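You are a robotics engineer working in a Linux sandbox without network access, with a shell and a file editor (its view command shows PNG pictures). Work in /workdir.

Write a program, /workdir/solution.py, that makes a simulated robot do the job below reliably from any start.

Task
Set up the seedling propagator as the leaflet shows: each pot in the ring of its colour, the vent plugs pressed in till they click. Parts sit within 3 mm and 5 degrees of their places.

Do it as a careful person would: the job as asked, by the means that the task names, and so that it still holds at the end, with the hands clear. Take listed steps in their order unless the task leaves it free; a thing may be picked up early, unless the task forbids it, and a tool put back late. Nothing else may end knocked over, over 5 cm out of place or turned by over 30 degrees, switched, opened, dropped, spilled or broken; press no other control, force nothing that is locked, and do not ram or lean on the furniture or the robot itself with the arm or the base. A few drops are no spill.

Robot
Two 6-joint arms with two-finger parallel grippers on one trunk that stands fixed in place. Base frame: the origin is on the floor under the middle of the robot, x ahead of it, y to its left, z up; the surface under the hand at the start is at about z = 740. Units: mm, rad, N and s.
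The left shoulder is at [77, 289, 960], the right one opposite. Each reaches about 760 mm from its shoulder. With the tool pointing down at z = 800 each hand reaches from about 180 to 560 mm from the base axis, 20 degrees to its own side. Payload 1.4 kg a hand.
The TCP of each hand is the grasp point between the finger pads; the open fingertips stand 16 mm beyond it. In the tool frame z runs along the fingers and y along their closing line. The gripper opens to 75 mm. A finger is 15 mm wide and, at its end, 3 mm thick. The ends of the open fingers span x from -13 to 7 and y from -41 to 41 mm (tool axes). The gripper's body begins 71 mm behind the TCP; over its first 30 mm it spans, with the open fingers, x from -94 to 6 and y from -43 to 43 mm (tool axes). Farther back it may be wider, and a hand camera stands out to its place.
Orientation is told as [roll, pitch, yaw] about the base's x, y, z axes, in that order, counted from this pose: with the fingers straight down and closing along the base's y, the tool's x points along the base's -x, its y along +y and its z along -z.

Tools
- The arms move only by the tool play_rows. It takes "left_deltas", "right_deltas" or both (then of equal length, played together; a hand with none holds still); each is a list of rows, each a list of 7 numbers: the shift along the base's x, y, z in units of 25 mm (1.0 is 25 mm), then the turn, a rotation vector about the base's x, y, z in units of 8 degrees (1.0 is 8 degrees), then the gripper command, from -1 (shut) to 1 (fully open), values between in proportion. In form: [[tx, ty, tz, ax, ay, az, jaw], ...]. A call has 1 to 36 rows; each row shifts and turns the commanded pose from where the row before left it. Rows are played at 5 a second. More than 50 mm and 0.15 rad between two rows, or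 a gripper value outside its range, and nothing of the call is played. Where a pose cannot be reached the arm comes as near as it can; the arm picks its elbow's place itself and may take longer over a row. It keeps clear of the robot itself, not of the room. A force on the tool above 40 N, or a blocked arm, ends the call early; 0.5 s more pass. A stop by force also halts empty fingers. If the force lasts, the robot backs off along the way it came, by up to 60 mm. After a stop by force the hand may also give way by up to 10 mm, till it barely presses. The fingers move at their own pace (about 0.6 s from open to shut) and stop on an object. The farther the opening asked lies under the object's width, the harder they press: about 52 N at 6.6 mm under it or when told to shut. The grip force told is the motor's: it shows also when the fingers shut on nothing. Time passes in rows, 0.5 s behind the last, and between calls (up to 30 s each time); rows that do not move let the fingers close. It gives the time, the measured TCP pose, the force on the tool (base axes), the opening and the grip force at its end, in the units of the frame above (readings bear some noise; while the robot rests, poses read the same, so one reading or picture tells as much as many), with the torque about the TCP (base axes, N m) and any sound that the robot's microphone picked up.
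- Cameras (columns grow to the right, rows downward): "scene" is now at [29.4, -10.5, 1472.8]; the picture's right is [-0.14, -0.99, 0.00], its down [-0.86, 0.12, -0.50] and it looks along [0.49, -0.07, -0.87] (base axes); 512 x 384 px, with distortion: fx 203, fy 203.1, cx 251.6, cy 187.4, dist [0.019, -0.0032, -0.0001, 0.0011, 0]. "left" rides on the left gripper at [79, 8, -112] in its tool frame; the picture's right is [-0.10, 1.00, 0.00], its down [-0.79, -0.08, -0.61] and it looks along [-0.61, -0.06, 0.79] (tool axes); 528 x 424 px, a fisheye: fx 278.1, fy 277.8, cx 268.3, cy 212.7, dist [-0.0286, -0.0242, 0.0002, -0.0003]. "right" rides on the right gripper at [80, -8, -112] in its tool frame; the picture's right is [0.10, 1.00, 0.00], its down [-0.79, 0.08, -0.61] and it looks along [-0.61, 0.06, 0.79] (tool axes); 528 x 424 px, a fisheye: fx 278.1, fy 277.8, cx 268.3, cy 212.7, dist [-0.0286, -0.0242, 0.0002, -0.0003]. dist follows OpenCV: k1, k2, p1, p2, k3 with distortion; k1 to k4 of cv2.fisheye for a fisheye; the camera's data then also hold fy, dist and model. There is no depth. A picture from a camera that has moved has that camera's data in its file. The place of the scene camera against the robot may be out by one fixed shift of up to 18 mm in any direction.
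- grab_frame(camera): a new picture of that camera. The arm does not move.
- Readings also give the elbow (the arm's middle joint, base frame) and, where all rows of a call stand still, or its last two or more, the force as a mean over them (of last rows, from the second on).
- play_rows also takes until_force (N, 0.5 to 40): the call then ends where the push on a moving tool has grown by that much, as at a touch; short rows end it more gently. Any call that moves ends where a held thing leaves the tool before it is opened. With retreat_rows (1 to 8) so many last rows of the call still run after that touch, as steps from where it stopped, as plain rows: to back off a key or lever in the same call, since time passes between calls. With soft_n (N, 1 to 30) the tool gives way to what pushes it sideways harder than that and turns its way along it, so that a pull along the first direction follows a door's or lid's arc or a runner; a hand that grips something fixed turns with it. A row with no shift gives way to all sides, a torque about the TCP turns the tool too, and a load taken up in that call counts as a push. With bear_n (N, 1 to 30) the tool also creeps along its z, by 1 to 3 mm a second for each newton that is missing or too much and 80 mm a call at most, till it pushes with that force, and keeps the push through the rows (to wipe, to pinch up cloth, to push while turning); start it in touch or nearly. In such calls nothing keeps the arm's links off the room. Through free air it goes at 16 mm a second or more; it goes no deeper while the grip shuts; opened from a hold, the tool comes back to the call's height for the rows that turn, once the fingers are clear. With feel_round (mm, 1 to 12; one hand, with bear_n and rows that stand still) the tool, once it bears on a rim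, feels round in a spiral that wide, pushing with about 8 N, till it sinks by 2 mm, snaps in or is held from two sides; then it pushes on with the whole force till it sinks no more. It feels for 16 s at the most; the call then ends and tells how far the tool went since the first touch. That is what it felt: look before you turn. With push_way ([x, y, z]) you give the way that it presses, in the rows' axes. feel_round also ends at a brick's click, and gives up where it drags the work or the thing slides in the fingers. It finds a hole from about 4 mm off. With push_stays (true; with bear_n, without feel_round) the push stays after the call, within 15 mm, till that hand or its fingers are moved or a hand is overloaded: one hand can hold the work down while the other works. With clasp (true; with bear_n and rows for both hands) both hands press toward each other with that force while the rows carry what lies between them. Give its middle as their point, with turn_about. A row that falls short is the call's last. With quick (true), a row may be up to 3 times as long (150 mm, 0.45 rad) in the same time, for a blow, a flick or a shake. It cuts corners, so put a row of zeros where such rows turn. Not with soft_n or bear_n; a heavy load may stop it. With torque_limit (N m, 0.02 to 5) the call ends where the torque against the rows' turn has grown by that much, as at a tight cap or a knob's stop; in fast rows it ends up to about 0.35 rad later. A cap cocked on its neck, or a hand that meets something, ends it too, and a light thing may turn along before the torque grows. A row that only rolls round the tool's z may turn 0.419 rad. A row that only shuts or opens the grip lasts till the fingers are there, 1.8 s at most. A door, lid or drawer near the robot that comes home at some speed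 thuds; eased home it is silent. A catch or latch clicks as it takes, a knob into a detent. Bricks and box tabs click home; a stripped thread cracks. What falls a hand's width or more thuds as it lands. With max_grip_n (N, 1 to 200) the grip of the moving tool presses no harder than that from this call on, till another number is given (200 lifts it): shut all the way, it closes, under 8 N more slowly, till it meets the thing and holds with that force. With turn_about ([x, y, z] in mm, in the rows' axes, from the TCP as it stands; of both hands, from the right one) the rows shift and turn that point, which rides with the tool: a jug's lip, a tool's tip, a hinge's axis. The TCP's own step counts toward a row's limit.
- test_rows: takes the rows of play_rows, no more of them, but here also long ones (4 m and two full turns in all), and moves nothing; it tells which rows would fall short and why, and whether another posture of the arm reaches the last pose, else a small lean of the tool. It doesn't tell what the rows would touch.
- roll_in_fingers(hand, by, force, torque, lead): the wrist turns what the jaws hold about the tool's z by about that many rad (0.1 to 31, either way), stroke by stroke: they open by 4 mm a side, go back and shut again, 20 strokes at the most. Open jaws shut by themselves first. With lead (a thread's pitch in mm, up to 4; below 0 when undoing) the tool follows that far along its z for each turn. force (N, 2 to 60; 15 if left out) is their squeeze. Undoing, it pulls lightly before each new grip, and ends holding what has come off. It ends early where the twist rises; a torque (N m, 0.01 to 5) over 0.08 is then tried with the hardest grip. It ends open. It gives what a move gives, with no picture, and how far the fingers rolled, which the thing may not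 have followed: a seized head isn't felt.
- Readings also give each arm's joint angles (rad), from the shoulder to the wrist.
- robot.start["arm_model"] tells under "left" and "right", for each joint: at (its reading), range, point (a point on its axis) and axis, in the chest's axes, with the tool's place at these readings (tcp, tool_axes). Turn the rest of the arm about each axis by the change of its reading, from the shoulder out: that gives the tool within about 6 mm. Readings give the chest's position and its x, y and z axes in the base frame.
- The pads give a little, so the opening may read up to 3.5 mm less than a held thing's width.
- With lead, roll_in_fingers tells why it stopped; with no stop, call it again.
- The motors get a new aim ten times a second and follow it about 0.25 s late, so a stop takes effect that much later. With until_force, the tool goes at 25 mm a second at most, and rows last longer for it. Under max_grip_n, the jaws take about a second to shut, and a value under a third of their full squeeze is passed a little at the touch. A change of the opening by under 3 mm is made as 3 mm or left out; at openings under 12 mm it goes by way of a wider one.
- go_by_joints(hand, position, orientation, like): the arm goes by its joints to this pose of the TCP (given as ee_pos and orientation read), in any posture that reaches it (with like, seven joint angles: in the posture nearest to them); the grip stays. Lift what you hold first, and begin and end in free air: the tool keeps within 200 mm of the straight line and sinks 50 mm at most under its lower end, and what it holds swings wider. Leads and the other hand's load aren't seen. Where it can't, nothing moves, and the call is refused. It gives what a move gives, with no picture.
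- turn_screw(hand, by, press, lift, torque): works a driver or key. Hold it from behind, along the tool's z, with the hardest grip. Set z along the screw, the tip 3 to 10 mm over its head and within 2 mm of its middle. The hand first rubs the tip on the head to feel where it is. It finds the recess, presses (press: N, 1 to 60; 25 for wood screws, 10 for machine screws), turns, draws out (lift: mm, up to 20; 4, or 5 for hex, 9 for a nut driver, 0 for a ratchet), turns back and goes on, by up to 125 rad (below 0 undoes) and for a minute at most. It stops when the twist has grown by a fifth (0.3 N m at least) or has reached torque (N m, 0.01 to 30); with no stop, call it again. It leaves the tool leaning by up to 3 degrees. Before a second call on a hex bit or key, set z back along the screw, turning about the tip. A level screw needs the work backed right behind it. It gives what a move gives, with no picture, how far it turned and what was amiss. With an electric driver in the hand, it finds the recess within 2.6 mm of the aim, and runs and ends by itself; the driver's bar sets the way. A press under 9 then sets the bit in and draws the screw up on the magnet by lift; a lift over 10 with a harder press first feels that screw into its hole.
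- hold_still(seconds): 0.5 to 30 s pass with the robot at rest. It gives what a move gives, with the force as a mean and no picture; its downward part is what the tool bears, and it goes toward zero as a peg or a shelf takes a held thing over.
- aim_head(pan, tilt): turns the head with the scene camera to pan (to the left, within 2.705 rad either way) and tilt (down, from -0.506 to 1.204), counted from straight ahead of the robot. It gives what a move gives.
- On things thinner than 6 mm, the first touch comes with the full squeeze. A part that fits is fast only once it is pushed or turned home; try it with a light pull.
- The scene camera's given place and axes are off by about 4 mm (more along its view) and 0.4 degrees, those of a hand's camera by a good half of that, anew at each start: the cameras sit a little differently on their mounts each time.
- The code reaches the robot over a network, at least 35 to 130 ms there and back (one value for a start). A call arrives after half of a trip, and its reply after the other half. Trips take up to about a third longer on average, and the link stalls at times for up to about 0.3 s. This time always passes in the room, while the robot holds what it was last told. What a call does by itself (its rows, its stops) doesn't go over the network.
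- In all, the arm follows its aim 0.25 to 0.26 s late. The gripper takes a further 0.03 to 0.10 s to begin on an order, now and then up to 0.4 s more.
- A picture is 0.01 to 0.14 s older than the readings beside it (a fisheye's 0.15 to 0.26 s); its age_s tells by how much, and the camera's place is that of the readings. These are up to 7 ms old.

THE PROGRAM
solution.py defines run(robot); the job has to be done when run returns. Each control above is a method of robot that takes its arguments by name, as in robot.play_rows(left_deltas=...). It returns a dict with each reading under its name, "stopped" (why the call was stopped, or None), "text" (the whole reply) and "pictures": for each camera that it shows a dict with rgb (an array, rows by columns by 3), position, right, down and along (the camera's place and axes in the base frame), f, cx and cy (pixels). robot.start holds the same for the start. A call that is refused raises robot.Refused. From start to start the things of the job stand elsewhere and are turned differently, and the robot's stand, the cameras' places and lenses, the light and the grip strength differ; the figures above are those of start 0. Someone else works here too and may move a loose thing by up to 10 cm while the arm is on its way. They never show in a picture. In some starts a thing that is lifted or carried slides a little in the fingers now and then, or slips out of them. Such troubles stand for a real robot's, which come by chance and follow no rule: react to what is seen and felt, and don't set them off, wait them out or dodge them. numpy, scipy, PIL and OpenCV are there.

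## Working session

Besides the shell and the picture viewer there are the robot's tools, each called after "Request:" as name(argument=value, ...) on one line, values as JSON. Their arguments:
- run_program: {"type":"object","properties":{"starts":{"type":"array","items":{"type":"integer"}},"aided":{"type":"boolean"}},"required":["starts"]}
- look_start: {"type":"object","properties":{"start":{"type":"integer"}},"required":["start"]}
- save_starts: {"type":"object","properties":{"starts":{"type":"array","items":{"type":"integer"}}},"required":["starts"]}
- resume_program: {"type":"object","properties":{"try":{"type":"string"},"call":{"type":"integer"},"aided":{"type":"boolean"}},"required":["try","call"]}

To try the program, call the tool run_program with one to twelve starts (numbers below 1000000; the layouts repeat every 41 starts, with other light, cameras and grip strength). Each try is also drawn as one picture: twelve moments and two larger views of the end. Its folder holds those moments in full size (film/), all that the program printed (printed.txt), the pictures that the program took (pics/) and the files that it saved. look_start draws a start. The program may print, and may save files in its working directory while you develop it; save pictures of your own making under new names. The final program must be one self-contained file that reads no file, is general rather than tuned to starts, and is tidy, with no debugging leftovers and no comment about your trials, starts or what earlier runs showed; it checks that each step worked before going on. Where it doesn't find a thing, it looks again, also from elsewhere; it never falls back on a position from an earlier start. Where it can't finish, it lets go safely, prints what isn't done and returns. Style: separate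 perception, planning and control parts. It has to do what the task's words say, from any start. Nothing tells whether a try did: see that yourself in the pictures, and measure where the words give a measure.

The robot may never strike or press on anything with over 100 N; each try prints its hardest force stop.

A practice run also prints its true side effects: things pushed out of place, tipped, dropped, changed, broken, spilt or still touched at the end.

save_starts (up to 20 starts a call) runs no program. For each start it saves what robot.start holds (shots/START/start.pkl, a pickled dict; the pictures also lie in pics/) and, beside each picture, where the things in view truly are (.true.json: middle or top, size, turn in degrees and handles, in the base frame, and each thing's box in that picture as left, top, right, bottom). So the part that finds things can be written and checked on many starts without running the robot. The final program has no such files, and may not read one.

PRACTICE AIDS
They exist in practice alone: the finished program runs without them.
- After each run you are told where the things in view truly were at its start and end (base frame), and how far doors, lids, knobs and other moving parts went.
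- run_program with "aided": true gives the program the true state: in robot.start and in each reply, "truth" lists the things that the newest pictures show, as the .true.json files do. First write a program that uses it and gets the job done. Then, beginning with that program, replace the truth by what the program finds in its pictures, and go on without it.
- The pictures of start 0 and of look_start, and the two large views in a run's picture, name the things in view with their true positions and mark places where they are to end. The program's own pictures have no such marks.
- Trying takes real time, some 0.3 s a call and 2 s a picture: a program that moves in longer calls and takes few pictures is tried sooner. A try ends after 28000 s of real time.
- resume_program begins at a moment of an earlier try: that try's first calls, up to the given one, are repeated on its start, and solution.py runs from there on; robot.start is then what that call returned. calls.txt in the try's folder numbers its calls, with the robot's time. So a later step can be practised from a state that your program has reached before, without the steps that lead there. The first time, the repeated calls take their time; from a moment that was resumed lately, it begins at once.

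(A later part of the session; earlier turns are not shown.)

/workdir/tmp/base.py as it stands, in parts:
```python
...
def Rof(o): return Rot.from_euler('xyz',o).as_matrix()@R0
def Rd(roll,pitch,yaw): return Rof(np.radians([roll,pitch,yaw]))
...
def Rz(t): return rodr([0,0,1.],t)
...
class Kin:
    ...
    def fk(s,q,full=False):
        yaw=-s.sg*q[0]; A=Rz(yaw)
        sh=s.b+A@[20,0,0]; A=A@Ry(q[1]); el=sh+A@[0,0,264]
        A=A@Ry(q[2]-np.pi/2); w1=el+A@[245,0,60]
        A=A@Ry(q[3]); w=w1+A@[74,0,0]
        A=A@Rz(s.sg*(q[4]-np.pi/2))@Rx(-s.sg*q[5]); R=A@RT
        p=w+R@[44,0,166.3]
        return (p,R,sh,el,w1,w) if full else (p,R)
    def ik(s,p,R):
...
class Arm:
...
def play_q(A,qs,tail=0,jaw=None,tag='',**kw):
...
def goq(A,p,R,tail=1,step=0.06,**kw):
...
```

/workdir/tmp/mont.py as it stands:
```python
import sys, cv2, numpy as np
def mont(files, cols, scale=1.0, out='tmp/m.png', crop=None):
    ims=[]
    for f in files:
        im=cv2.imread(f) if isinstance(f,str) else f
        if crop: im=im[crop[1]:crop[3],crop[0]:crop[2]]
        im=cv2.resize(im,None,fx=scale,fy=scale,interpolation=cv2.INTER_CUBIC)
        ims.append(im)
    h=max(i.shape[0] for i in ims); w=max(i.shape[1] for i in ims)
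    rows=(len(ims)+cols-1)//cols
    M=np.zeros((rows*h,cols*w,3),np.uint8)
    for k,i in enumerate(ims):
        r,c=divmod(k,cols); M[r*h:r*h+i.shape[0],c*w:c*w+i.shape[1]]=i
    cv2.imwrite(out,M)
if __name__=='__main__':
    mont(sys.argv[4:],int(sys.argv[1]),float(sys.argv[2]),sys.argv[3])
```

```bash
cd /workdir; cat > tmp/vis.py <<'E'
exec(open('/workdir/tmp/base.py').read())
from scipy import ndimage, optimize
import sys; sys.path.insert(0,'/workdir/tmp')
from mont import mont
class Cam:
    def __init__(s,p):
        s.rgb=p['rgb'].astype(np.float32); s.f=np.array([p['f'],p['fy']]); s.c=np.array([p['cx'],p['cy']]); s.d=np.array(p['dist'],float); s.fish=p['model']=='fisheye'
        R=np.array([p['right'],p['down'],p['along']],float).T; u,_,v=np.linalg.svd(R); s.R=u@v; s.t=np.array(p['position'],float)
        s.K=np.array([[p['f'],0,p['cx']],[0,p['fy'],p['cy']],[0,0,1]])
    def pc(s,X):
        if s.fish:
            r=np.hypot(X[...,0],X[...,1])+1e-9; th=np.arctan2(r,X[...,2]); t2=th*th; k=s.d
            td=th*(1+t2*(k[0]+t2*(k[1]+t2*(k[2]+t2*k[3]))))
            return X[...,:2]*(td/r)[...,None]*s.f+s.c
        x=X[...,0]/X[...,2]; y=X[...,1]/X[...,2]; r2=x*x+y*y; k=s.d; g=1+r2*(k[0]+r2*(k[1]+r2*k[4]))
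        return np.stack([x*g+2*k[2]*x*y+k[3]*(r2+2*x*x),y*g+k[2]*(r2+2*y*y)+2*k[3]*x*y],-1)*s.f+s.c
    def proj(s,P,R=None,t=None):
        return s.pc((P-(s.t if t is None else t))@(s.R if R is None else R))
    def rays(s,uv):
        uv=np.asarray(uv,float).reshape(-1,1,2)
        n=(cv2.fisheye.undistortPoints(uv,s.K,s.d) if s.fish else cv2.undistortPoints(uv,s.K,s.d)).reshape(-1,2)
        v=np.c_[n,np.ones(len(n))]; return v/np.linalg.norm(v,axis=1)[:,None]
    def sample(s,img,uv):
        sh=uv.shape[:-1]; u=uv.reshape(-1,sh[-1],2).astype(np.float32)
        o=cv2.remap(img,u[...,0],u[...,1],cv2.INTER_LINEAR,borderMode=cv2.BORDER_REPLICATE)
        return o.reshape(*sh,*img.shape[2:])
def circle(c,r,n):
    a=np.arange(n)*2*np.pi/n; e=np.c_[np.cos(a),np.sin(a),0*a]
    return np.array(c)+r*e, np.c_[-e[:,1],e[:,0],0*a]
def line(a,b,n,m=0.08):
    a=np.array(a,float); b=np.array(b,float); t=np.linspace(m,1-m,n)[:,None]
    return a+(b-a)*t, np.tile((b-a)/np.linalg.norm(b-a),(n,1))
def find_edges(cam,img,uv,nrm,L):
    s=np.arange(-L-1,L+1.01,0.5); tan=np.c_[-nrm[:,1],nrm[:,0]]
    prof=sum(cam.sample(img,uv[:,None]+s[None,:,None]*nrm[:,None]+k*tan[:,None]) for k in(-1,0,1))/3
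    g=np.linalg.norm(prof[:,2:]-prof[:,:-2],axis=-1); ss=s[1:-1]
    g=ndimage.gaussian_filter1d(g,1.0,axis=1,mode='nearest')
    i=np.argmax(g[:,1:-1]*np.exp(-0.5*(ss[1:-1]/L)**2),axis=1)+1; k=np.arange(len(i))
    for _ in range(2): i=np.clip(i+(g[k,i+1]>g[k,i])*1-(g[k,i-1]>g[k,i])*1,1,len(ss)-2)
    a,b,c=g[k,i-1],g[k,i],g[k,i+1]; ok=(b>=a)&(b>=c)
    off=ss[i]+0.5*0.5*(a-c)/np.minimum(a-2*b+c,-1e-6)
    return off,np.where(ok,b,0)
def perturb(R,t,x): return R@Rot.from_rotvec(x[3:]/300).as_matrix(), t+x[:3]
def draw(cam,uvs,scale=2,box=None):
    im=cv2.resize(cam.rgb.astype(np.uint8)[...,::-1],None,fx=scale,fy=scale,interpolation=cv2.INTER_CUBIC)
    for uv,col in uvs:
        for u in uv:
            if np.all(np.abs(u)<2000): cv2.circle(im,tuple(np.round(((u+0.5)*scale-0.5)*16).astype(int)),12,col,-1,cv2.LINE_AA,4)
    if box is not None: im=im[max(0,int(box[1]*scale)):int(box[3]*scale),max(0,int(box[0]*scale)):int(box[2]*scale)]
    return im
E
cat > tmp/rackfit.py <<'E'
exec(open('/workdir/tmp/vis.py').read())
G0=dict(a=61.,b=26.,ri=18.5,ro=24.,rc=12.,hx=89.5,hy=54.5)
def rack(G):
    P=[];T=[];lab=[]
    def add(pt,l): P.append(pt[0]);T.append(pt[1]);lab.extend([l]*len(pt[0]))
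    for sx in(1,-1):
        for sy in(1,-1):
            add(circle([sx*G['a'],sy*G['b'],24],G['ro'],40),'ro'); add(circle([sx*G['a'],sy*G['b'],24],G['ri'],32),'ri')
    add(circle([0,0,24],G['rc'],24),'rc')
    c=[[G['hx'],G['hy'],24],[-G['hx'],G['hy'],24],[-G['hx'],-G['hy'],24],[G['hx'],-G['hy'],24]]
    for i in range(4): add(line(c[i],c[(i+1)%4],30),'pl')
    return np.vstack(P),np.vstack(T),np.array(lab)
def ringmap(cam):
    x=cam.rgb+5; r,g,b=x[...,0],x[...,1],x[...,2]; s=x.sum(-1)/3
    return np.stack([np.clip(((b-r)/s-0.25)*3,0,1),np.clip(((r-g)/s-0.35)*3,0,1),np.clip(((g-b)/s-0.45)*3,0,1)*(r>g)],-1).astype(np.float32)
def run_(path,c,yaw):
    LOG=pickle.load(open(path,'rb')); out=[]
    Ro=Rz(np.radians(yaw)); to=np.array([c[0],c[1],740.])
    for e in LOG:
        if 'pics' not in e: continue
        cam=Cam(e['pics']['right']); R=Ro.T@cam.R; t=Ro.T@(cam.t-to)
        M=ringmap(cam); pts=[circle([sx*61,sy*26,24],21.3,24)[0] for sx,sy in[(-1,1),(-1,-1),(1,1)]]
        for sg,span in[(4,40),(2,8)]:
            Mb=cv2.GaussianBlur(M,(0,0),sg); best=(-1,)
            for rz in (-0.06,-0.03,0,0.03,0.06) if span>10 else (-0.015,0,0.015):
              for dx in np.linspace(-span,span,11):
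                for dy in np.linspace(-span,span,11):
                    R2,t2=perturb(R,t,np.array([0,0,0,dx,dy,rz*300]))
                    sc=sum(cam.sample(Mb,cam.proj(p,R2,t2)[None])[0,:,k].mean() for k,p in enumerate(pts))
                    if sc>best[0]: best=(sc,R2)
            R=best[1]
        out.append(dict(e=e,cam=cam,R=R,t=t,Ro=Ro,to=to))
    return out
def measure(v,G,L):
    P,T,lab=rack(G); cam=v['cam']; uv=cam.proj(P,v['R'],v['t']); d=cam.proj(P+0.1*T,v['R'],v['t'])-uv; d/=np.linalg.norm(d,axis=1)[:,None]; n=np.c_[d[:,1],-d[:,0]]
    off,g=find_edges(cam,cam.rgb,uv,n,L)
    out=np.cross(T,[0,0,1.]); facing=((v['t']-P)*out).sum(1)>0
    ok=(g>6)&(uv>5).all(1)&(uv[:,0]<522)&(uv[:,1]<330)
    ok&=np.where(lab=='pl',~facing,True)&np.where((lab=='ri')|(lab=='rc'),facing,True)
    dark=ndimage.minimum_filter(cam.rgb.max(-1),7); ok&=(cam.sample(dark,uv[None])[0]>70)|(lab=='rc')
    v['m']=(ok,uv+off[:,None]*n,n)
def resid(v,G,x,P=None):
    ok,m,n=v['m']; P=rack(G)[0] if P is None else P; R,t=perturb(v['R'],v['t'],x)
    return ((v['cam'].proj(P[ok],R,t)-m[ok])*n[ok]).sum(1)
def fit(v,G,Ls):
    P=rack(G)[0]
    for L in Ls:
        measure(v,G,L)
        s=optimize.least_squares(lambda x:np.r_[resid(v,G,x,P),x*0.01],np.zeros(6),loss='cauchy',f_scale=L/5)
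        v['R'],v['t']=perturb(v['R'],v['t'],s.x)
    v['res']=resid(v,G,np.zeros(6))
if __name__=='__main__':
  V=run_('runs/007_start3/log.pkl',(487,-209),9)+run_('runs/007_start44/log.pkl',(487,-209),9)
  G=dict(G0)
  for it in range(6):
    for v in V: fit(v,G,[3,3,2] if it<2 else [1.5])
    good=[v for v in V if np.median(abs(v['res']))<(0.8 if it<3 else 0.3) and len(v['res'])>150]
    keys=['a','b','ri','ro','rc','hy']
    H=np.zeros((6,6)); gg=np.zeros(6)
    for v in good:
        r=v['res']; w=1/(1+(r/0.4)**2)
        Jp=np.array([resid(v,G,np.eye(6)[i]*1e-3)-r for i in range(6)]).T/1e-3
        Jg=np.array([resid(v,{**G,k:G[k]+1e-3},np.zeros(6))-r for k in keys]).T/1e-3
        Jg=Jg-Jp@np.linalg.solve(Jp.T@(w[:,None]*Jp),Jp.T@(w[:,None]*Jg))
        H+=Jg.T@(w[:,None]*Jg); gg+=Jg.T@(w*r)
    for k,d in zip(keys,-1.3*np.linalg.solve(H,gg)): G[k]+=d
    print(len(good),len(V),{k:round(float(x),2) for k,x in G.items()},np.median([np.median(abs(v['res'])) for v in V]))
  for v in V: fit(v,G,[1.5])
  pickle.dump([{k:v[k] for k in('e','R','t','Ro','to','res')} for v in V],open('tmp/rackviews.pkl','wb'))
  mont([draw(v['cam'],[(v['cam'].proj(rack(G)[0],v['R'],v['t'])[v['m'][0]],(255,0,255))],2,(100,0,430,300)) for v in V[0:106:18]],3,1,'tmp/m.png')
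E
time python3 tmp/rackfit.py
```

```text
82 106 {'a': 60.89, 'b': 26.54, 'ri': 18.78, 'ro': 24.01, 'rc': 12.01, 'hx': 89.5, 'hy': 54.27} 0.38607519841626875
83 106 {'a': 60.78, 'b': 26.82, 'ri': 18.93, 'ro': 24.13, 'rc': 11.96, 'hx': 89.5, 'hy': 54.22} 0.25102450566886003
74 106 {'a': 60.77, 'b': 26.96, 'ri': 19.01, 'ro': 24.25, 'rc': 11.89, 'hx': 89.5, 'hy': 54.33} 0.16218772606167164
74 106 {'a': 60.72, 'b': 27.04, 'ri': 19.07, 'ro': 24.32, 'rc': 11.86, 'hx': 89.5, 'hy': 54.43} 0.13813566691686402
73 106 {'a': 60.68, 'b': 27.11, 'ri': 19.12, 'ro': 24.38, 'rc': 11.87, 'hx': 89.5, 'hy': 54.53} 0.13272472709524585
75 106 {'a': 60.65, 'b': 27.16, 'ri': 19.16, 'ro': 24.43, 'rc': 11.89, 'hx': 89.5, 'hy': 54.61} 0.1273475658041934
real	0m39.480s
user	0m38.733s
sys	0m0.764s
```

View /workdir/tmp/m.png

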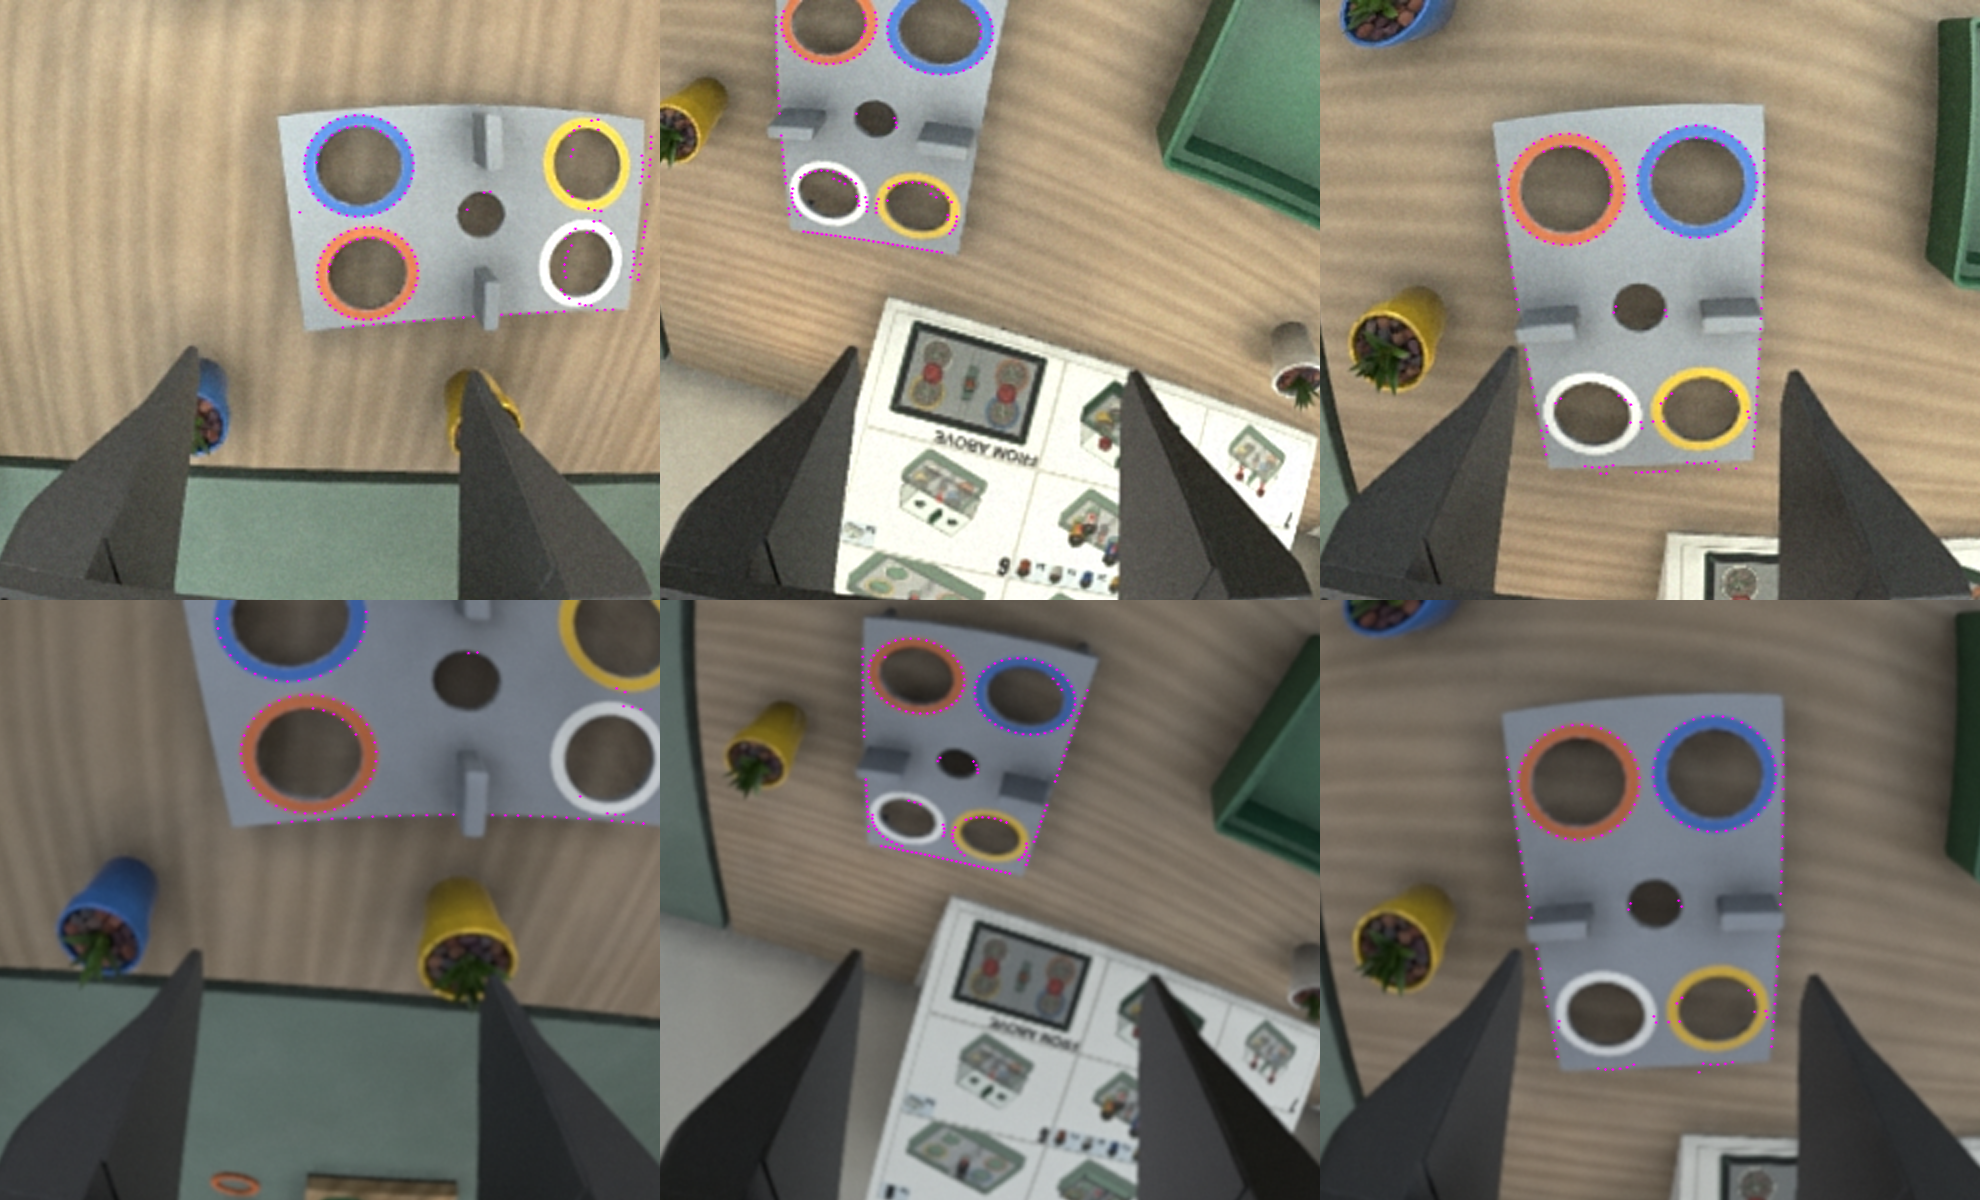

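```bash
cd /workdir; cat > tmp/t.py <<'E'
exec(open('/workdir/tmp/rackfit.py').read().split("if __name__")[0])
V=pickle.load(open('tmp/rackviews.pkl','rb'))
ims=[]
for k in [0,36,89]:
    v=V[k]; cam=Cam(v['e']['pics']['right'])
    # refit on the outline only, from the current pose
    X,Y=np.meshgrid(np.arange(-110,110,0.25),np.arange(70,-70,-0.25))
    uv=cam.proj(np.stack([X,Y,0*X+24],-1),v['R'],v['t'])
    im=cam.sample(cam.rgb,uv).astype(np.uint8)[...,::-1].copy()
    for x in range(-100,101,10): cv2.line(im,(int((x+110)*4),0),(int((x+110)*4),15 if x%50 else 560),(0,0,0),1)
    for y in range(-60,61,10): cv2.line(im,(0,int((70-y)*4)),(15 if y%50 else 880,int((70-y)*4)),(0,0,0),1)
    ims.append(im)
mont(ims[:2],2,1,'tmp/m.png')
E
python3 tmp/t.py
```

```text
(no output)
```

View /workdir/tmp/m.png

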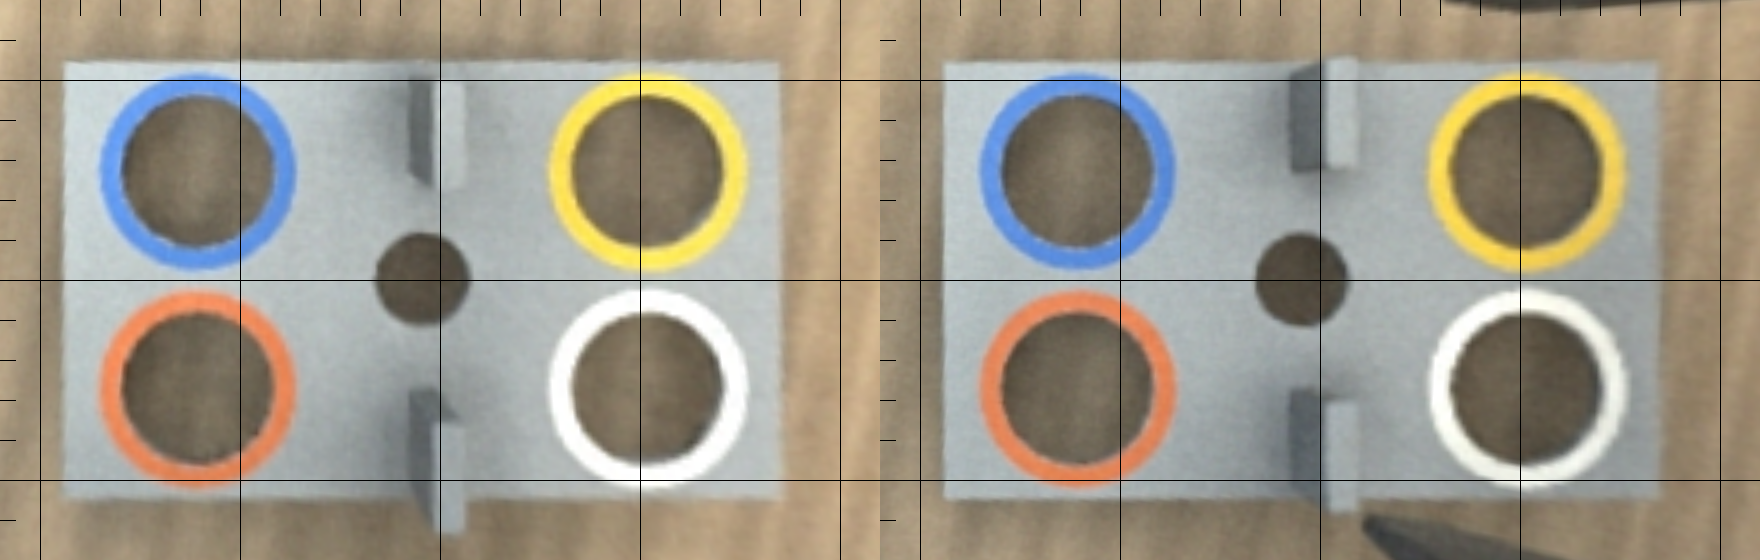

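```bash
cd /workdir; sed -i 's/G0=dict(a=61.,b=26.,ri=18.5,ro=24.,rc=12./G0=dict(a=56.,b=27.,ri=19.,ro=24.5,rc=11.8/; s/sx\*61,sy\*26,24\],21.3/sx*56,sy*27,24],21.8/' tmp/rackfit.py; python3 tmp/rackfit.py; cat > tmp/armerr.py <<'E'
exec(open('/workdir/tmp/vis.py').read())
V=pickle.load(open('tmp/rackviews.pkl','rb'))
k=Kin('right')
for W in (V[:53],V[53:]):
    D=[]
    for v in W:
        e=v['e']; cam=Cam(e['pics']['right']); r=e['r']
        Rt=v['Ro']@v['R']; tt=v['Ro']@v['t']+v['to']
        p=np.array(r['right_ee_pos']); R=Rof(r['right_orientation'])
        Rm=R.T@cam.R; tm=R.T@(cam.t-p)
        Rtool=Rt@Rm.T; ptool=tt-Rtool@tm
        q=k.ik(p,R); qt=k.ik(ptool,Rtool)
        if np.median(abs(v['res']))>0.25 or qt is None: print('bad'); continue
        D.append((q,qt,e['tag']))
        if len(D)%3==0 or e['tag']: print(e['tag'].ljust(5),q,'dq',((qt-q)*1000).round(0),'dp',(ptool-p).round(1),'drot',np.degrees(Rot.from_matrix(Rtool@R.T).as_rotvec()).round(1),np.median(abs(v['res'])).round(2))
    print(Rm,tm)
E
python3 tmp/armerr.py
```

```text
106 106 {'a': 56.17, 'b': 27.14, 'ri': 19.15, 'ro': 24.46, 'rc': 11.65, 'hx': 89.5, 'hy': 54.56} 0.12161254385139826
106 106 {'a': 56.16, 'b': 27.13, 'ri': 19.14, 'ro': 24.46, 'rc': 11.66, 'hx': 89.5, 'hy': 54.56} 0.0974089024714464
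106 106 {'a': 56.16, 'b': 27.13, 'ri': 19.14, 'ro': 24.46, 'rc': 11.66, 'hx': 89.5, 'hy': 54.56} 0.09551941056781206
105 106 {'a': 56.16, 'b': 27.13, 'ri': 19.14, 'ro': 24.46, 'rc': 11.66, 'hx': 89.5, 'hy': 54.56} 0.09572989774588209
105 106 {'a': 56.16, 'b': 27.13, 'ri': 19.14, 'ro': 24.46, 'rc': 11.66, 'hx': 89.5, 'hy': 54.56} 0.09708348764810762
105 106 {'a': 56.16, 'b': 27.13, 'ri': 19.14, 'ro': 24.46, 'rc': 11.66, 'hx': 89.5, 'hy': 54.56} 0.09709827772814474
      [-0.04  0.58  1.36  1.32  1.55  1.52] dq [ 11.  23. -52.  44.  -1.  13.] dp [2.5 4.4 4.4] drot [-0.   0.9 -0.1] 0.08
      [-0.09  0.79  1.09  1.25  1.57  1.14] dq [  9.  26. -56.  54.  -2.  10.] dp [-0.2  4.5  3.1] drot [ 0.2  1.4 -0. ] 0.08
      [0.35 0.48 1.55 0.83 2.1  1.18] dq [  6.  19. -33.  45.   7.  12.] dp [-1.8  1.2  0. ] drot [-0.7  1.2 -0.3] 0.08
      [0.33 0.34 1.53 1.03 1.82 1.16] dq [  9.  21. -40.  47.   9.  14.] dp [-1.5  1.9  2. ] drot [-0.7  1.2 -0.3] 0.09
      [0.4  0.54 1.52 0.84 1.94 0.79] dq [  4.  16. -30.  44.   5.   8.] dp [-2.6 -0.   0.7] drot [-0.8  1.4 -0.3] 0.09
      [0.38 0.45 1.33 1.07 1.69 0.21] dq [  5.  17. -37.  49.   5.   4.] dp [-3.4 -0.   2.4] drot [-0.8  1.4 -0. ] 0.07
      [ 0.16  0.38  1.7   0.64  1.29 -0.4 ] dq [ -3.   5. -19.  40.   3.  -5.] dp [-3.4 -2.5  1.4] drot [-0.5  1.4  0. ] 0.09
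      [ 0.17 -0.04  2.24  0.46  1.28 -0.58] dq [ -3.  -1. -13.  39.   5.  -5.] dp [-4.1 -2.5  1.2] drot [-0.6  1.3 -0. ] 0.14
      [ 0.27  0.26  1.68  1.01  1.48 -0.96] dq [-10.  12. -33.  48.   3.  -6.] dp [-1.7 -4.7  4.1] drot [-0.6  1.4 -0.2] 0.09
      [ 0.18  0.55  1.45  1.13  1.06 -1.4 ] dq [ -8.  16. -31.  40.   5.  -9.] dp [-0.2 -4.4  1.6] drot [-0.5  1.1 -0. ] 0.11
      [ 0.25  0.64  1.26  1.34  1.23 -1.53] dq [ -9.  20. -44.  41.   5.  -9.] dp [ 2.  -4.   3.1] drot [-0.4  0.7  0. ] 0.09
      [ 0.33  0.84  1.1   1.37  1.41 -1.83] dq [-14.  25. -55.  45.   4.  -8.] dp [ 3.7 -5.8  3.1] drot [-0.4  0.7 -0.3] 0.1
j01   [0.2  0.83 1.09 1.24 1.57 0.2 ] dq [  5.  17. -42.  48.   2.   4.] dp [-2.4  1.2  4.1] drot [-0.4  1.3  0. ] 0.1
j0-1  [0.19 0.83 1.09 1.24 1.57 0.2 ] dq [ -2.  15. -38.  44.   2.   4.] dp [-1.6 -1.2  3.8] drot [-0.3  1.2 -0.3] 0.08
j11   [0.19 0.84 1.09 1.24 1.57 0.2 ] dq [ -1.  19. -44.  47.   1.   4.] dp [-1.1 -0.8  3.8] drot [-0.3  1.2 -0.3] 0.08
j1-1  [0.19 0.8  1.09 1.24 1.57 0.2 ] dq [  0.  15. -43.  49.   3.   5.] dp [-2.  -0.4  4.9] drot [-0.4  1.2 -0.2] 0.08
j21   [0.2  0.81 1.08 1.25 1.57 0.2 ] dq [ -1.  18. -48.  51.   2.   4.] dp [-1.2 -0.8  4.9] drot [-0.4  1.2 -0.3] 0.08
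j2-1  [0.2  0.81 1.07 1.25 1.57 0.2 ] dq [ -2.  18. -46.  51.   1.   2.] dp [-1.6 -1.   4.4] drot [-0.3  1.3 -0.2] 0.09
j31   [0.2  0.81 1.09 1.24 1.57 0.2 ] dq [ -0.  18. -44.  50.   2.   4.] dp [-1.9 -0.7  4.3] drot [-0.4  1.3 -0.3] 0.09
j3-1  [0.2  0.81 1.09 1.24 1.57 0.2 ] dq [  2.  16. -42.  47.   2.   4.] dp [-1.6  0.3  4.6] drot [-0.3  1.1 -0.1] 0.09
j41   [0.2  0.81 1.09 1.24 1.58 0.2 ] dq [ -0.  17. -44.  50.   3.   3.] dp [-1.7 -0.7  4.4] drot [-0.4  1.3 -0.2] 0.09
j4-1  [0.2  0.81 1.1  1.23 1.56 0.2 ] dq [  2.  16. -42.  48.  -1.   3.] dp [-1.9  0.5  4.5] drot [-0.2  1.2 -0.1] 0.08
j51   [0.2  0.81 1.09 1.24 1.57 0.21] dq [ -1.  17. -43.  48.   1.   5.] dp [-1.6 -0.5  4.1] drot [-0.3  1.2 -0.3] 0.1
j5-1  [0.2  0.81 1.1  1.24 1.57 0.19] dq [ -0.  16. -41.  47.   1.   3.] dp [-1.8 -0.5  4.4] drot [-0.3  1.2 -0.2] 0.09
jaw   [0.2  0.81 1.1  1.24 1.57 0.19] dq [  1.  17. -43.  50.   2.   3.] dp [-2.  -0.2  4.4] drot [-0.4  1.3 -0.1] 0.09
jaw   [0.2  0.81 1.09 1.24 1.57 0.19] dq [  0.  15. -40.  48.   2.   3.] dp [-2.2 -0.5  4.4] drot [-0.4  1.3 -0.1] 0.08
jaw   [0.2  0.81 1.09 1.24 1.57 0.2 ] dq [  1.  15. -39.  47.   2.   3.] dp [-2.4 -0.1  4.4] drot [-0.4  1.3 -0.1] 0.09
jaw   [0.2  0.81 1.09 1.24 1.57 0.19] dq [  1.  17. -42.  47.   2.   3.] dp [-1.8 -0.   4.2] drot [-0.3  1.2 -0.1] 0.08
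[[ 0.1  -0.79 -0.61]
 [ 1.    0.08  0.06]
 [ 0.   -0.61  0.79]] [  79.7    -7.63 -113.03]
      [-0.05  0.57  1.37  1.31  1.55  1.51] dq [ 3. 12. -6. 11.  4.  9.] dp [-1.6  0.5 -2.9] drot [-0.3  1.  -0.3] 0.11
      [-0.09  0.8   1.07  1.26  1.57  1.15] dq [ -3.  26. -24.  27.  -1.   2.] dp [-2.2 -0.9 -4.8] drot [ 0.2  1.6 -0.3] 0.1
bad
      [-0.09  0.59  1.51  0.93  1.53  0.85] dq [ -1.  22. -19.  21.   3.   3.] dp [-1.2 -0.7 -3.9] drot [-0.   1.4 -0.2] 0.11
      [0.08 0.43 1.7  0.7  1.67 0.71] dq [ -4.  25. -23.  23.   3.  -0.] dp [ 0.  -2.2 -4.3] drot [-0.3  1.4 -0.3] 0.11
      [0.39 0.63 1.29 1.   1.98 0.69] dq [-12.  34. -43.  37.   3.  -4.] dp [ 2.3 -5.3 -3.4] drot [-0.8  1.5 -0.5] 0.1
      [0.45 0.37 1.56 0.8  1.72 0.16] dq [-11.  42. -47.  39.   6.  -4.] dp [ 4.4 -4.2 -4.6] drot [-1.2  1.6 -0.5] 0.09
      [ 0.1   0.68  1.28  0.88  1.33 -0.63] dq [  0.  42. -54.  37.   3.   3.] dp [ 2.8  0.1 -5.1] drot [-0.3  1.5 -0.2] 0.1
      [ 0.44  0.34  1.8   0.72  1.59 -0.57] dq [ -7.  40. -42.  32.   8.  -3.] dp [ 4.1 -2.8 -3.9] drot [-1.2  1.4 -0.4] 0.12
      [ 0.38  0.92  0.81  1.23  1.45 -1.11] dq [ -8.  63. -98.  59.   5.   3.] dp [ 4.2 -3.8 -5.3] drot [-0.8  1.2 -0.7] 0.1
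      [ 0.4   0.81  1.15  1.13  1.42 -1.18] dq [ -7.  41. -52.  33.   5.   2.] dp [ 3.5 -2.6 -4.9] drot [-0.7  1.  -0.5] 0.08
      [ 0.23  0.33  1.95  0.76  1.24 -1.69] dq [ 10.  29. -26.  15.   9.  14.] dp [ 1.2  2.2 -4.1] drot [-0.7  1.2 -0.3] 0.13
      [0.2  0.83 1.09 1.25 1.56 0.19] dq [ -4.  39. -49.  35.   3.  -2.] dp [ 1.4 -2.  -4.1] drot [-0.5  1.4 -0.1] 0.13
j01   [0.2  0.83 1.09 1.24 1.56 0.19] dq [ -4.  37. -45.  33.   4.  -1.] dp [ 1.1 -2.4 -4.3] drot [-0.5  1.4 -0.2] 0.11
j0-1  [0.19 0.82 1.09 1.24 1.56 0.2 ] dq [ -9.  40. -48.  34.   6.  -1.] dp [ 1.9 -4.3 -4.4] drot [-0.6  1.4 -0.4] 0.11
j11   [0.19 0.83 1.09 1.24 1.57 0.2 ] dq [-10.  40. -50.  35.   4.  -2.] dp [ 2.  -4.5 -4.4] drot [-0.5  1.4 -0.4] 0.11
j1-1  [0.19 0.8  1.09 1.24 1.57 0.2 ] dq [ -9.  37. -49.  37.   5.  -1.] dp [ 1.7 -4.3 -3.4] drot [-0.5  1.4 -0.4] 0.12
j21   [0.19 0.8  1.1  1.24 1.57 0.2 ] dq [ -9.  39. -49.  36.   5.  -1.] dp [ 1.8 -4.2 -3.7] drot [-0.5  1.4 -0.4] 0.11
j2-1  [0.19 0.81 1.08 1.24 1.57 0.2 ] dq [ -9.  39. -51.  38.   4.  -2.] dp [ 1.7 -4.4 -3.6] drot [-0.5  1.5 -0.4] 0.12
j31   [0.19 0.81 1.08 1.25 1.57 0.2 ] dq [-10.  37. -46.  35.   4.  -2.] dp [ 1.5 -4.6 -3.7] drot [-0.5  1.4 -0.4] 0.11
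j3-1  [0.2  0.81 1.09 1.23 1.57 0.2 ] dq [-10.  37. -46.  35.   4.  -2.] dp [ 1.6 -4.6 -4. ] drot [-0.5  1.4 -0.4] 0.11
j41   [0.2  0.81 1.09 1.24 1.58 0.2 ] dq [-10.  37. -47.  34.   4.  -3.] dp [ 2.1 -5.  -3.6] drot [-0.5  1.3 -0.4] 0.11
j4-1  [0.2  0.81 1.09 1.24 1.56 0.2 ] dq [ -9.  37. -46.  34.   3.  -2.] dp [ 1.6 -4.2 -3.7] drot [-0.4  1.4 -0.4] 0.11
j51   [0.2  0.81 1.08 1.24 1.57 0.21] dq [-10.  40. -52.  39.   2.  -1.] dp [ 1.7 -4.5 -3.7] drot [-0.4  1.5 -0.5] 0.12
j5-1  [0.2  0.81 1.08 1.24 1.56 0.19] dq [ -9.  38. -47.  36.   4.  -2.] dp [ 1.4 -4.2 -3.8] drot [-0.5  1.5 -0.4] 0.12
jaw   [0.2  0.81 1.08 1.24 1.57 0.19] dq [-10.  38. -48.  37.   3.  -3.] dp [ 1.4 -4.4 -3.6] drot [-0.4  1.5 -0.4] 0.12
jaw   [0.2  0.81 1.08 1.24 1.57 0.19] dq [ -8.  38. -48.  38.   4.  -2.] dp [ 1.3 -3.9 -3.6] drot [-0.5  1.5 -0.3] 0.13
jaw   [0.2  0.81 1.09 1.24 1.57 0.19] dq [ -8.  36. -45.  35.   6.  -1.] dp [ 1.2 -4.1 -3.6] drot [-0.6  1.4 -0.4] 0.12
jaw   [0.2  0.81 1.08 1.24 1.57 0.2 ] dq [ -9.  41. -53.  40.   4.  -2.] dp [ 1.8 -4.3 -3.6] drot [-0.5  1.5 -0.4] 0.1
[[ 0.1  -0.79 -0.61]
 [ 1.    0.08  0.06]
 [-0.   -0.61  0.79]] [  79.82   -7.64 -112.82]
```

```bash
cd /workdir; cat tmp/base.py > solution.py; cat >> solution.py <<'E'
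def run(robot):
    L=Arm(robot,'left'); A=Arm(robot,'right')
    goq(L,[250,400,1000],Rd(0,0,0))
    goq(A,[380,-60,900],Rd(0,0,30),tail=0)
    qb=A.k.ik(A.p,A.R); pb=A.p.copy(); Rb=A.R.copy()
    for j in [1,2,0]:
        for sg in [1,-1,1,-1]:
            for i in range(20):
                q=A.k.ik(A.p,A.R); q[j]+=sg*0.004
                play_q(A,[q],tag=f'j{j}')
    for sg in [-1,1,-1,1]:
        for i in range(25):
            play_q(A,[A.k.ik(A.p+[0,0,sg*1.5],A.R)],tag='z')
    pickle.dump(LOG,open('log.pkl','wb'))
E
```

```text
(no output)
```

Request:
run_program(starts=[3], aided=true)

```text
start 3: the program ran to its end; ended at 266 s after 342 calls; force stops 0; side effects: none; picture: runs/008_start3/film.png
truly, at the start (base frame, mm): green water tray middle [369.0, 18.0, 757.0], turned 99.0 degrees; grey pot rack middle [487.0, -209.0, 762.0], turned 9.0 degrees; clear dome middle [481.0, 266.0, 790.0], turned -12.0 degrees; orange seedling pot middle [218.0, -24.0, 774.0], turned -53.0 degrees; white seedling pot middle [539.0, 108.0, 773.0], turned 93.0 degrees; blue seedling pot middle [349.0, -322.0, 774.0], turned -42.0 degrees; yellow seedling pot middle [508.0, -322.0, 773.0], turned 95.0 degrees; black gauge tube middle [303.0, 191.0, 762.0], turned 166.0 degrees; orange float middle [224.0, 143.0, 773.0], turned 108.0 degrees; red vent plug middle [314.0, 271.0, 750.0], turned 133.0 degrees; red vent plug middle [267.0, 379.0, 750.0], turned -50.0 degrees; sealed seedling dish middle [295.0, 470.0, 748.0], turned 90.0 degrees; moss brick middle [415.0, 470.0, 748.0], turned -2.0 degrees
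truly, at the end (base frame, mm): green water tray middle [369.0, 18.0, 757.0], turned 99.0 degrees; grey pot rack middle [487.0, -209.0, 762.0], turned 9.0 degrees; clear dome middle [481.0, 266.0, 790.0], turned -12.0 degrees; orange seedling pot middle [218.0, -24.0, 774.0], turned -53.0 degrees; white seedling pot middle [539.0, 108.0, 773.0], turned 93.0 degrees; blue seedling pot middle [349.0, -322.0, 774.0], turned -42.0 degrees; yellow seedling pot middle [508.0, -322.0, 773.0], turned 95.0 degrees; black gauge tube middle [303.0, 191.0, 762.0], turned 166.0 degrees; orange float middle [224.0, 143.0, 773.0], turned 108.0 degrees; red vent plug middle [314.0, 271.0, 750.0], turned 133.0 degrees; red vent plug middle [267.0, 379.0, 750.0], turned -50.0 degrees; sealed seedling dish middle [295.0, 470.0, 748.0], turned 90.0 degrees; white seedling box right front ear middle [267.0, 563.0, 741.0], turned to -0.0 degrees (shut 90.0, open 0.0); moss brick middle [415.0, 470.0, 748.0], turned -2.0 degrees; white seedling box right side middle [356.0, 563.0, 741.0], turned to 0.0 degrees (shut 90.0, open 0.0); white seedling box right back ear middle [443.0, 563.0, 741.0], turned to 0.0 degrees (shut 90.0, open 0.0)
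truly, parts that move: white seedling box right front ear turns from 90 (shut) to 0 (open) degrees: -0 at the start, -0 to -0 on the way, -0 at the end; white seedling box right side turns from 90 (shut) to 0 (open) degrees: 0 at the start, 0 to 0 on the way, 0 at the end; white seedling box right back ear turns from 90 (shut) to 0 (open) degrees: 0 at the start, 0 to 0 on the way, 0 at the end
```

```bash
cd /workdir; python3 -c "import matplotlib; print(matplotlib.__version__)"; cat > tmp/plot.py <<'E'
import numpy as np, cv2
COL=[(200,0,0),(0,140,0),(0,0,220),(0,150,200),(180,0,180),(120,120,0),(0,0,0)]
def plot(series,w=520,h=330,title='',dots=True):
    im=np.full((h,w,3),255,np.uint8)
    xs=np.concatenate([np.asarray(s[0],float) for s in series]); ys=np.concatenate([np.asarray(s[1],float) for s in series])
    x0,x1,y0,y1=xs.min(),xs.max()+1e-9,ys.min(),ys.max()+1e-9
    f=lambda x,y:(int(45+(x-x0)/(x1-x0)*(w-55)),int(h-22-(y-y0)/(y1-y0)*(h-40)))
    def ticks(a,b):
        s=10**np.floor(np.log10((b-a)/3)); s*= 5 if (b-a)/s>25 else 2 if (b-a)/s>10 else 1
        return np.arange(np.ceil(a/s)*s,b,s)
    for x in ticks(x0,x1): cv2.line(im,f(x,y0),f(x,y1),(225,225,225)); cv2.putText(im,f'{x:.4g}',(f(x,y0)[0]-10,h-6),0,0.38,(0,0,0))
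    for y in ticks(y0,y1): cv2.line(im,f(x0,y),f(x1,y),(225,225,225)); cv2.putText(im,f'{y:.4g}',(2,f(x0,y)[1]+4),0,0.38,(0,0,0))
    for k,s in enumerate(series):
        p=[f(x,y) for x,y in zip(s[0],s[1])]
        if len(s)<3: cv2.polylines(im,[np.array(p)],False,COL[k%7],1,cv2.LINE_AA)
        if dots:
            for q in p: cv2.circle(im,q,2,COL[k%7],-1)
    cv2.putText(im,title,(50,12),0,0.45,(0,0,0)); return im
E
cat > tmp/t.py <<'E'
exec(open('tmp/vis.py').read()); from plot import plot
LOG=pickle.load(open('runs/008_start3/log.pkl','rb')); k=Kin('right'); ims=[]
def get(tag):
    E=[e for e in LOG if e['tag']==tag]
    return np.array([e['qs'][-1] for e in E]),np.array([k.ik(np.array(e['r']['right_ee_pos']),Rof(e['r']['right_orientation'])) for e in E]),E
for j in [1,2,0]:
    qc,q,E=get(f'j{j}')
    ims.append(plot([(1000*(qc[:,j]-qc[0,j]),1000*(q[:,i]-qc[:,i])) for i in range(4)],title=f'ramp j{j}: err vs cmd (b j0,g j1,r j2,y j3)'))
qc,q,E=get('z'); pc=np.array([k.fk(x)[0] for x in qc]); p=np.array([e['r']['right_ee_pos'] for e in E])
ims.append(plot([(pc[:,2],1000*(q[:,i]-qc[:,i])) for i in range(4)],title='z ramp qerr'))
ims.append(plot([(pc[:,2],(p-pc)[:,i]) for i in range(3)],title='z ramp perr'))
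qc,q,E=get('j1'); ims.append(plot([(1000*q[:,1],1000*(q[:,1]-qc[:,1]))],title='j1 err vs actual'))
mont(ims,3,1,'tmp/m.png')
E
python3 tmp/t.py
```

```text
Traceback (most recent call last):
  File "<string>", line 1, in <module>
    import matplotlib; print(matplotlib.__version__)
    ^^^^^^^^^^^^^^^^^
ModuleNotFoundError: No module named 'matplotlib'
```

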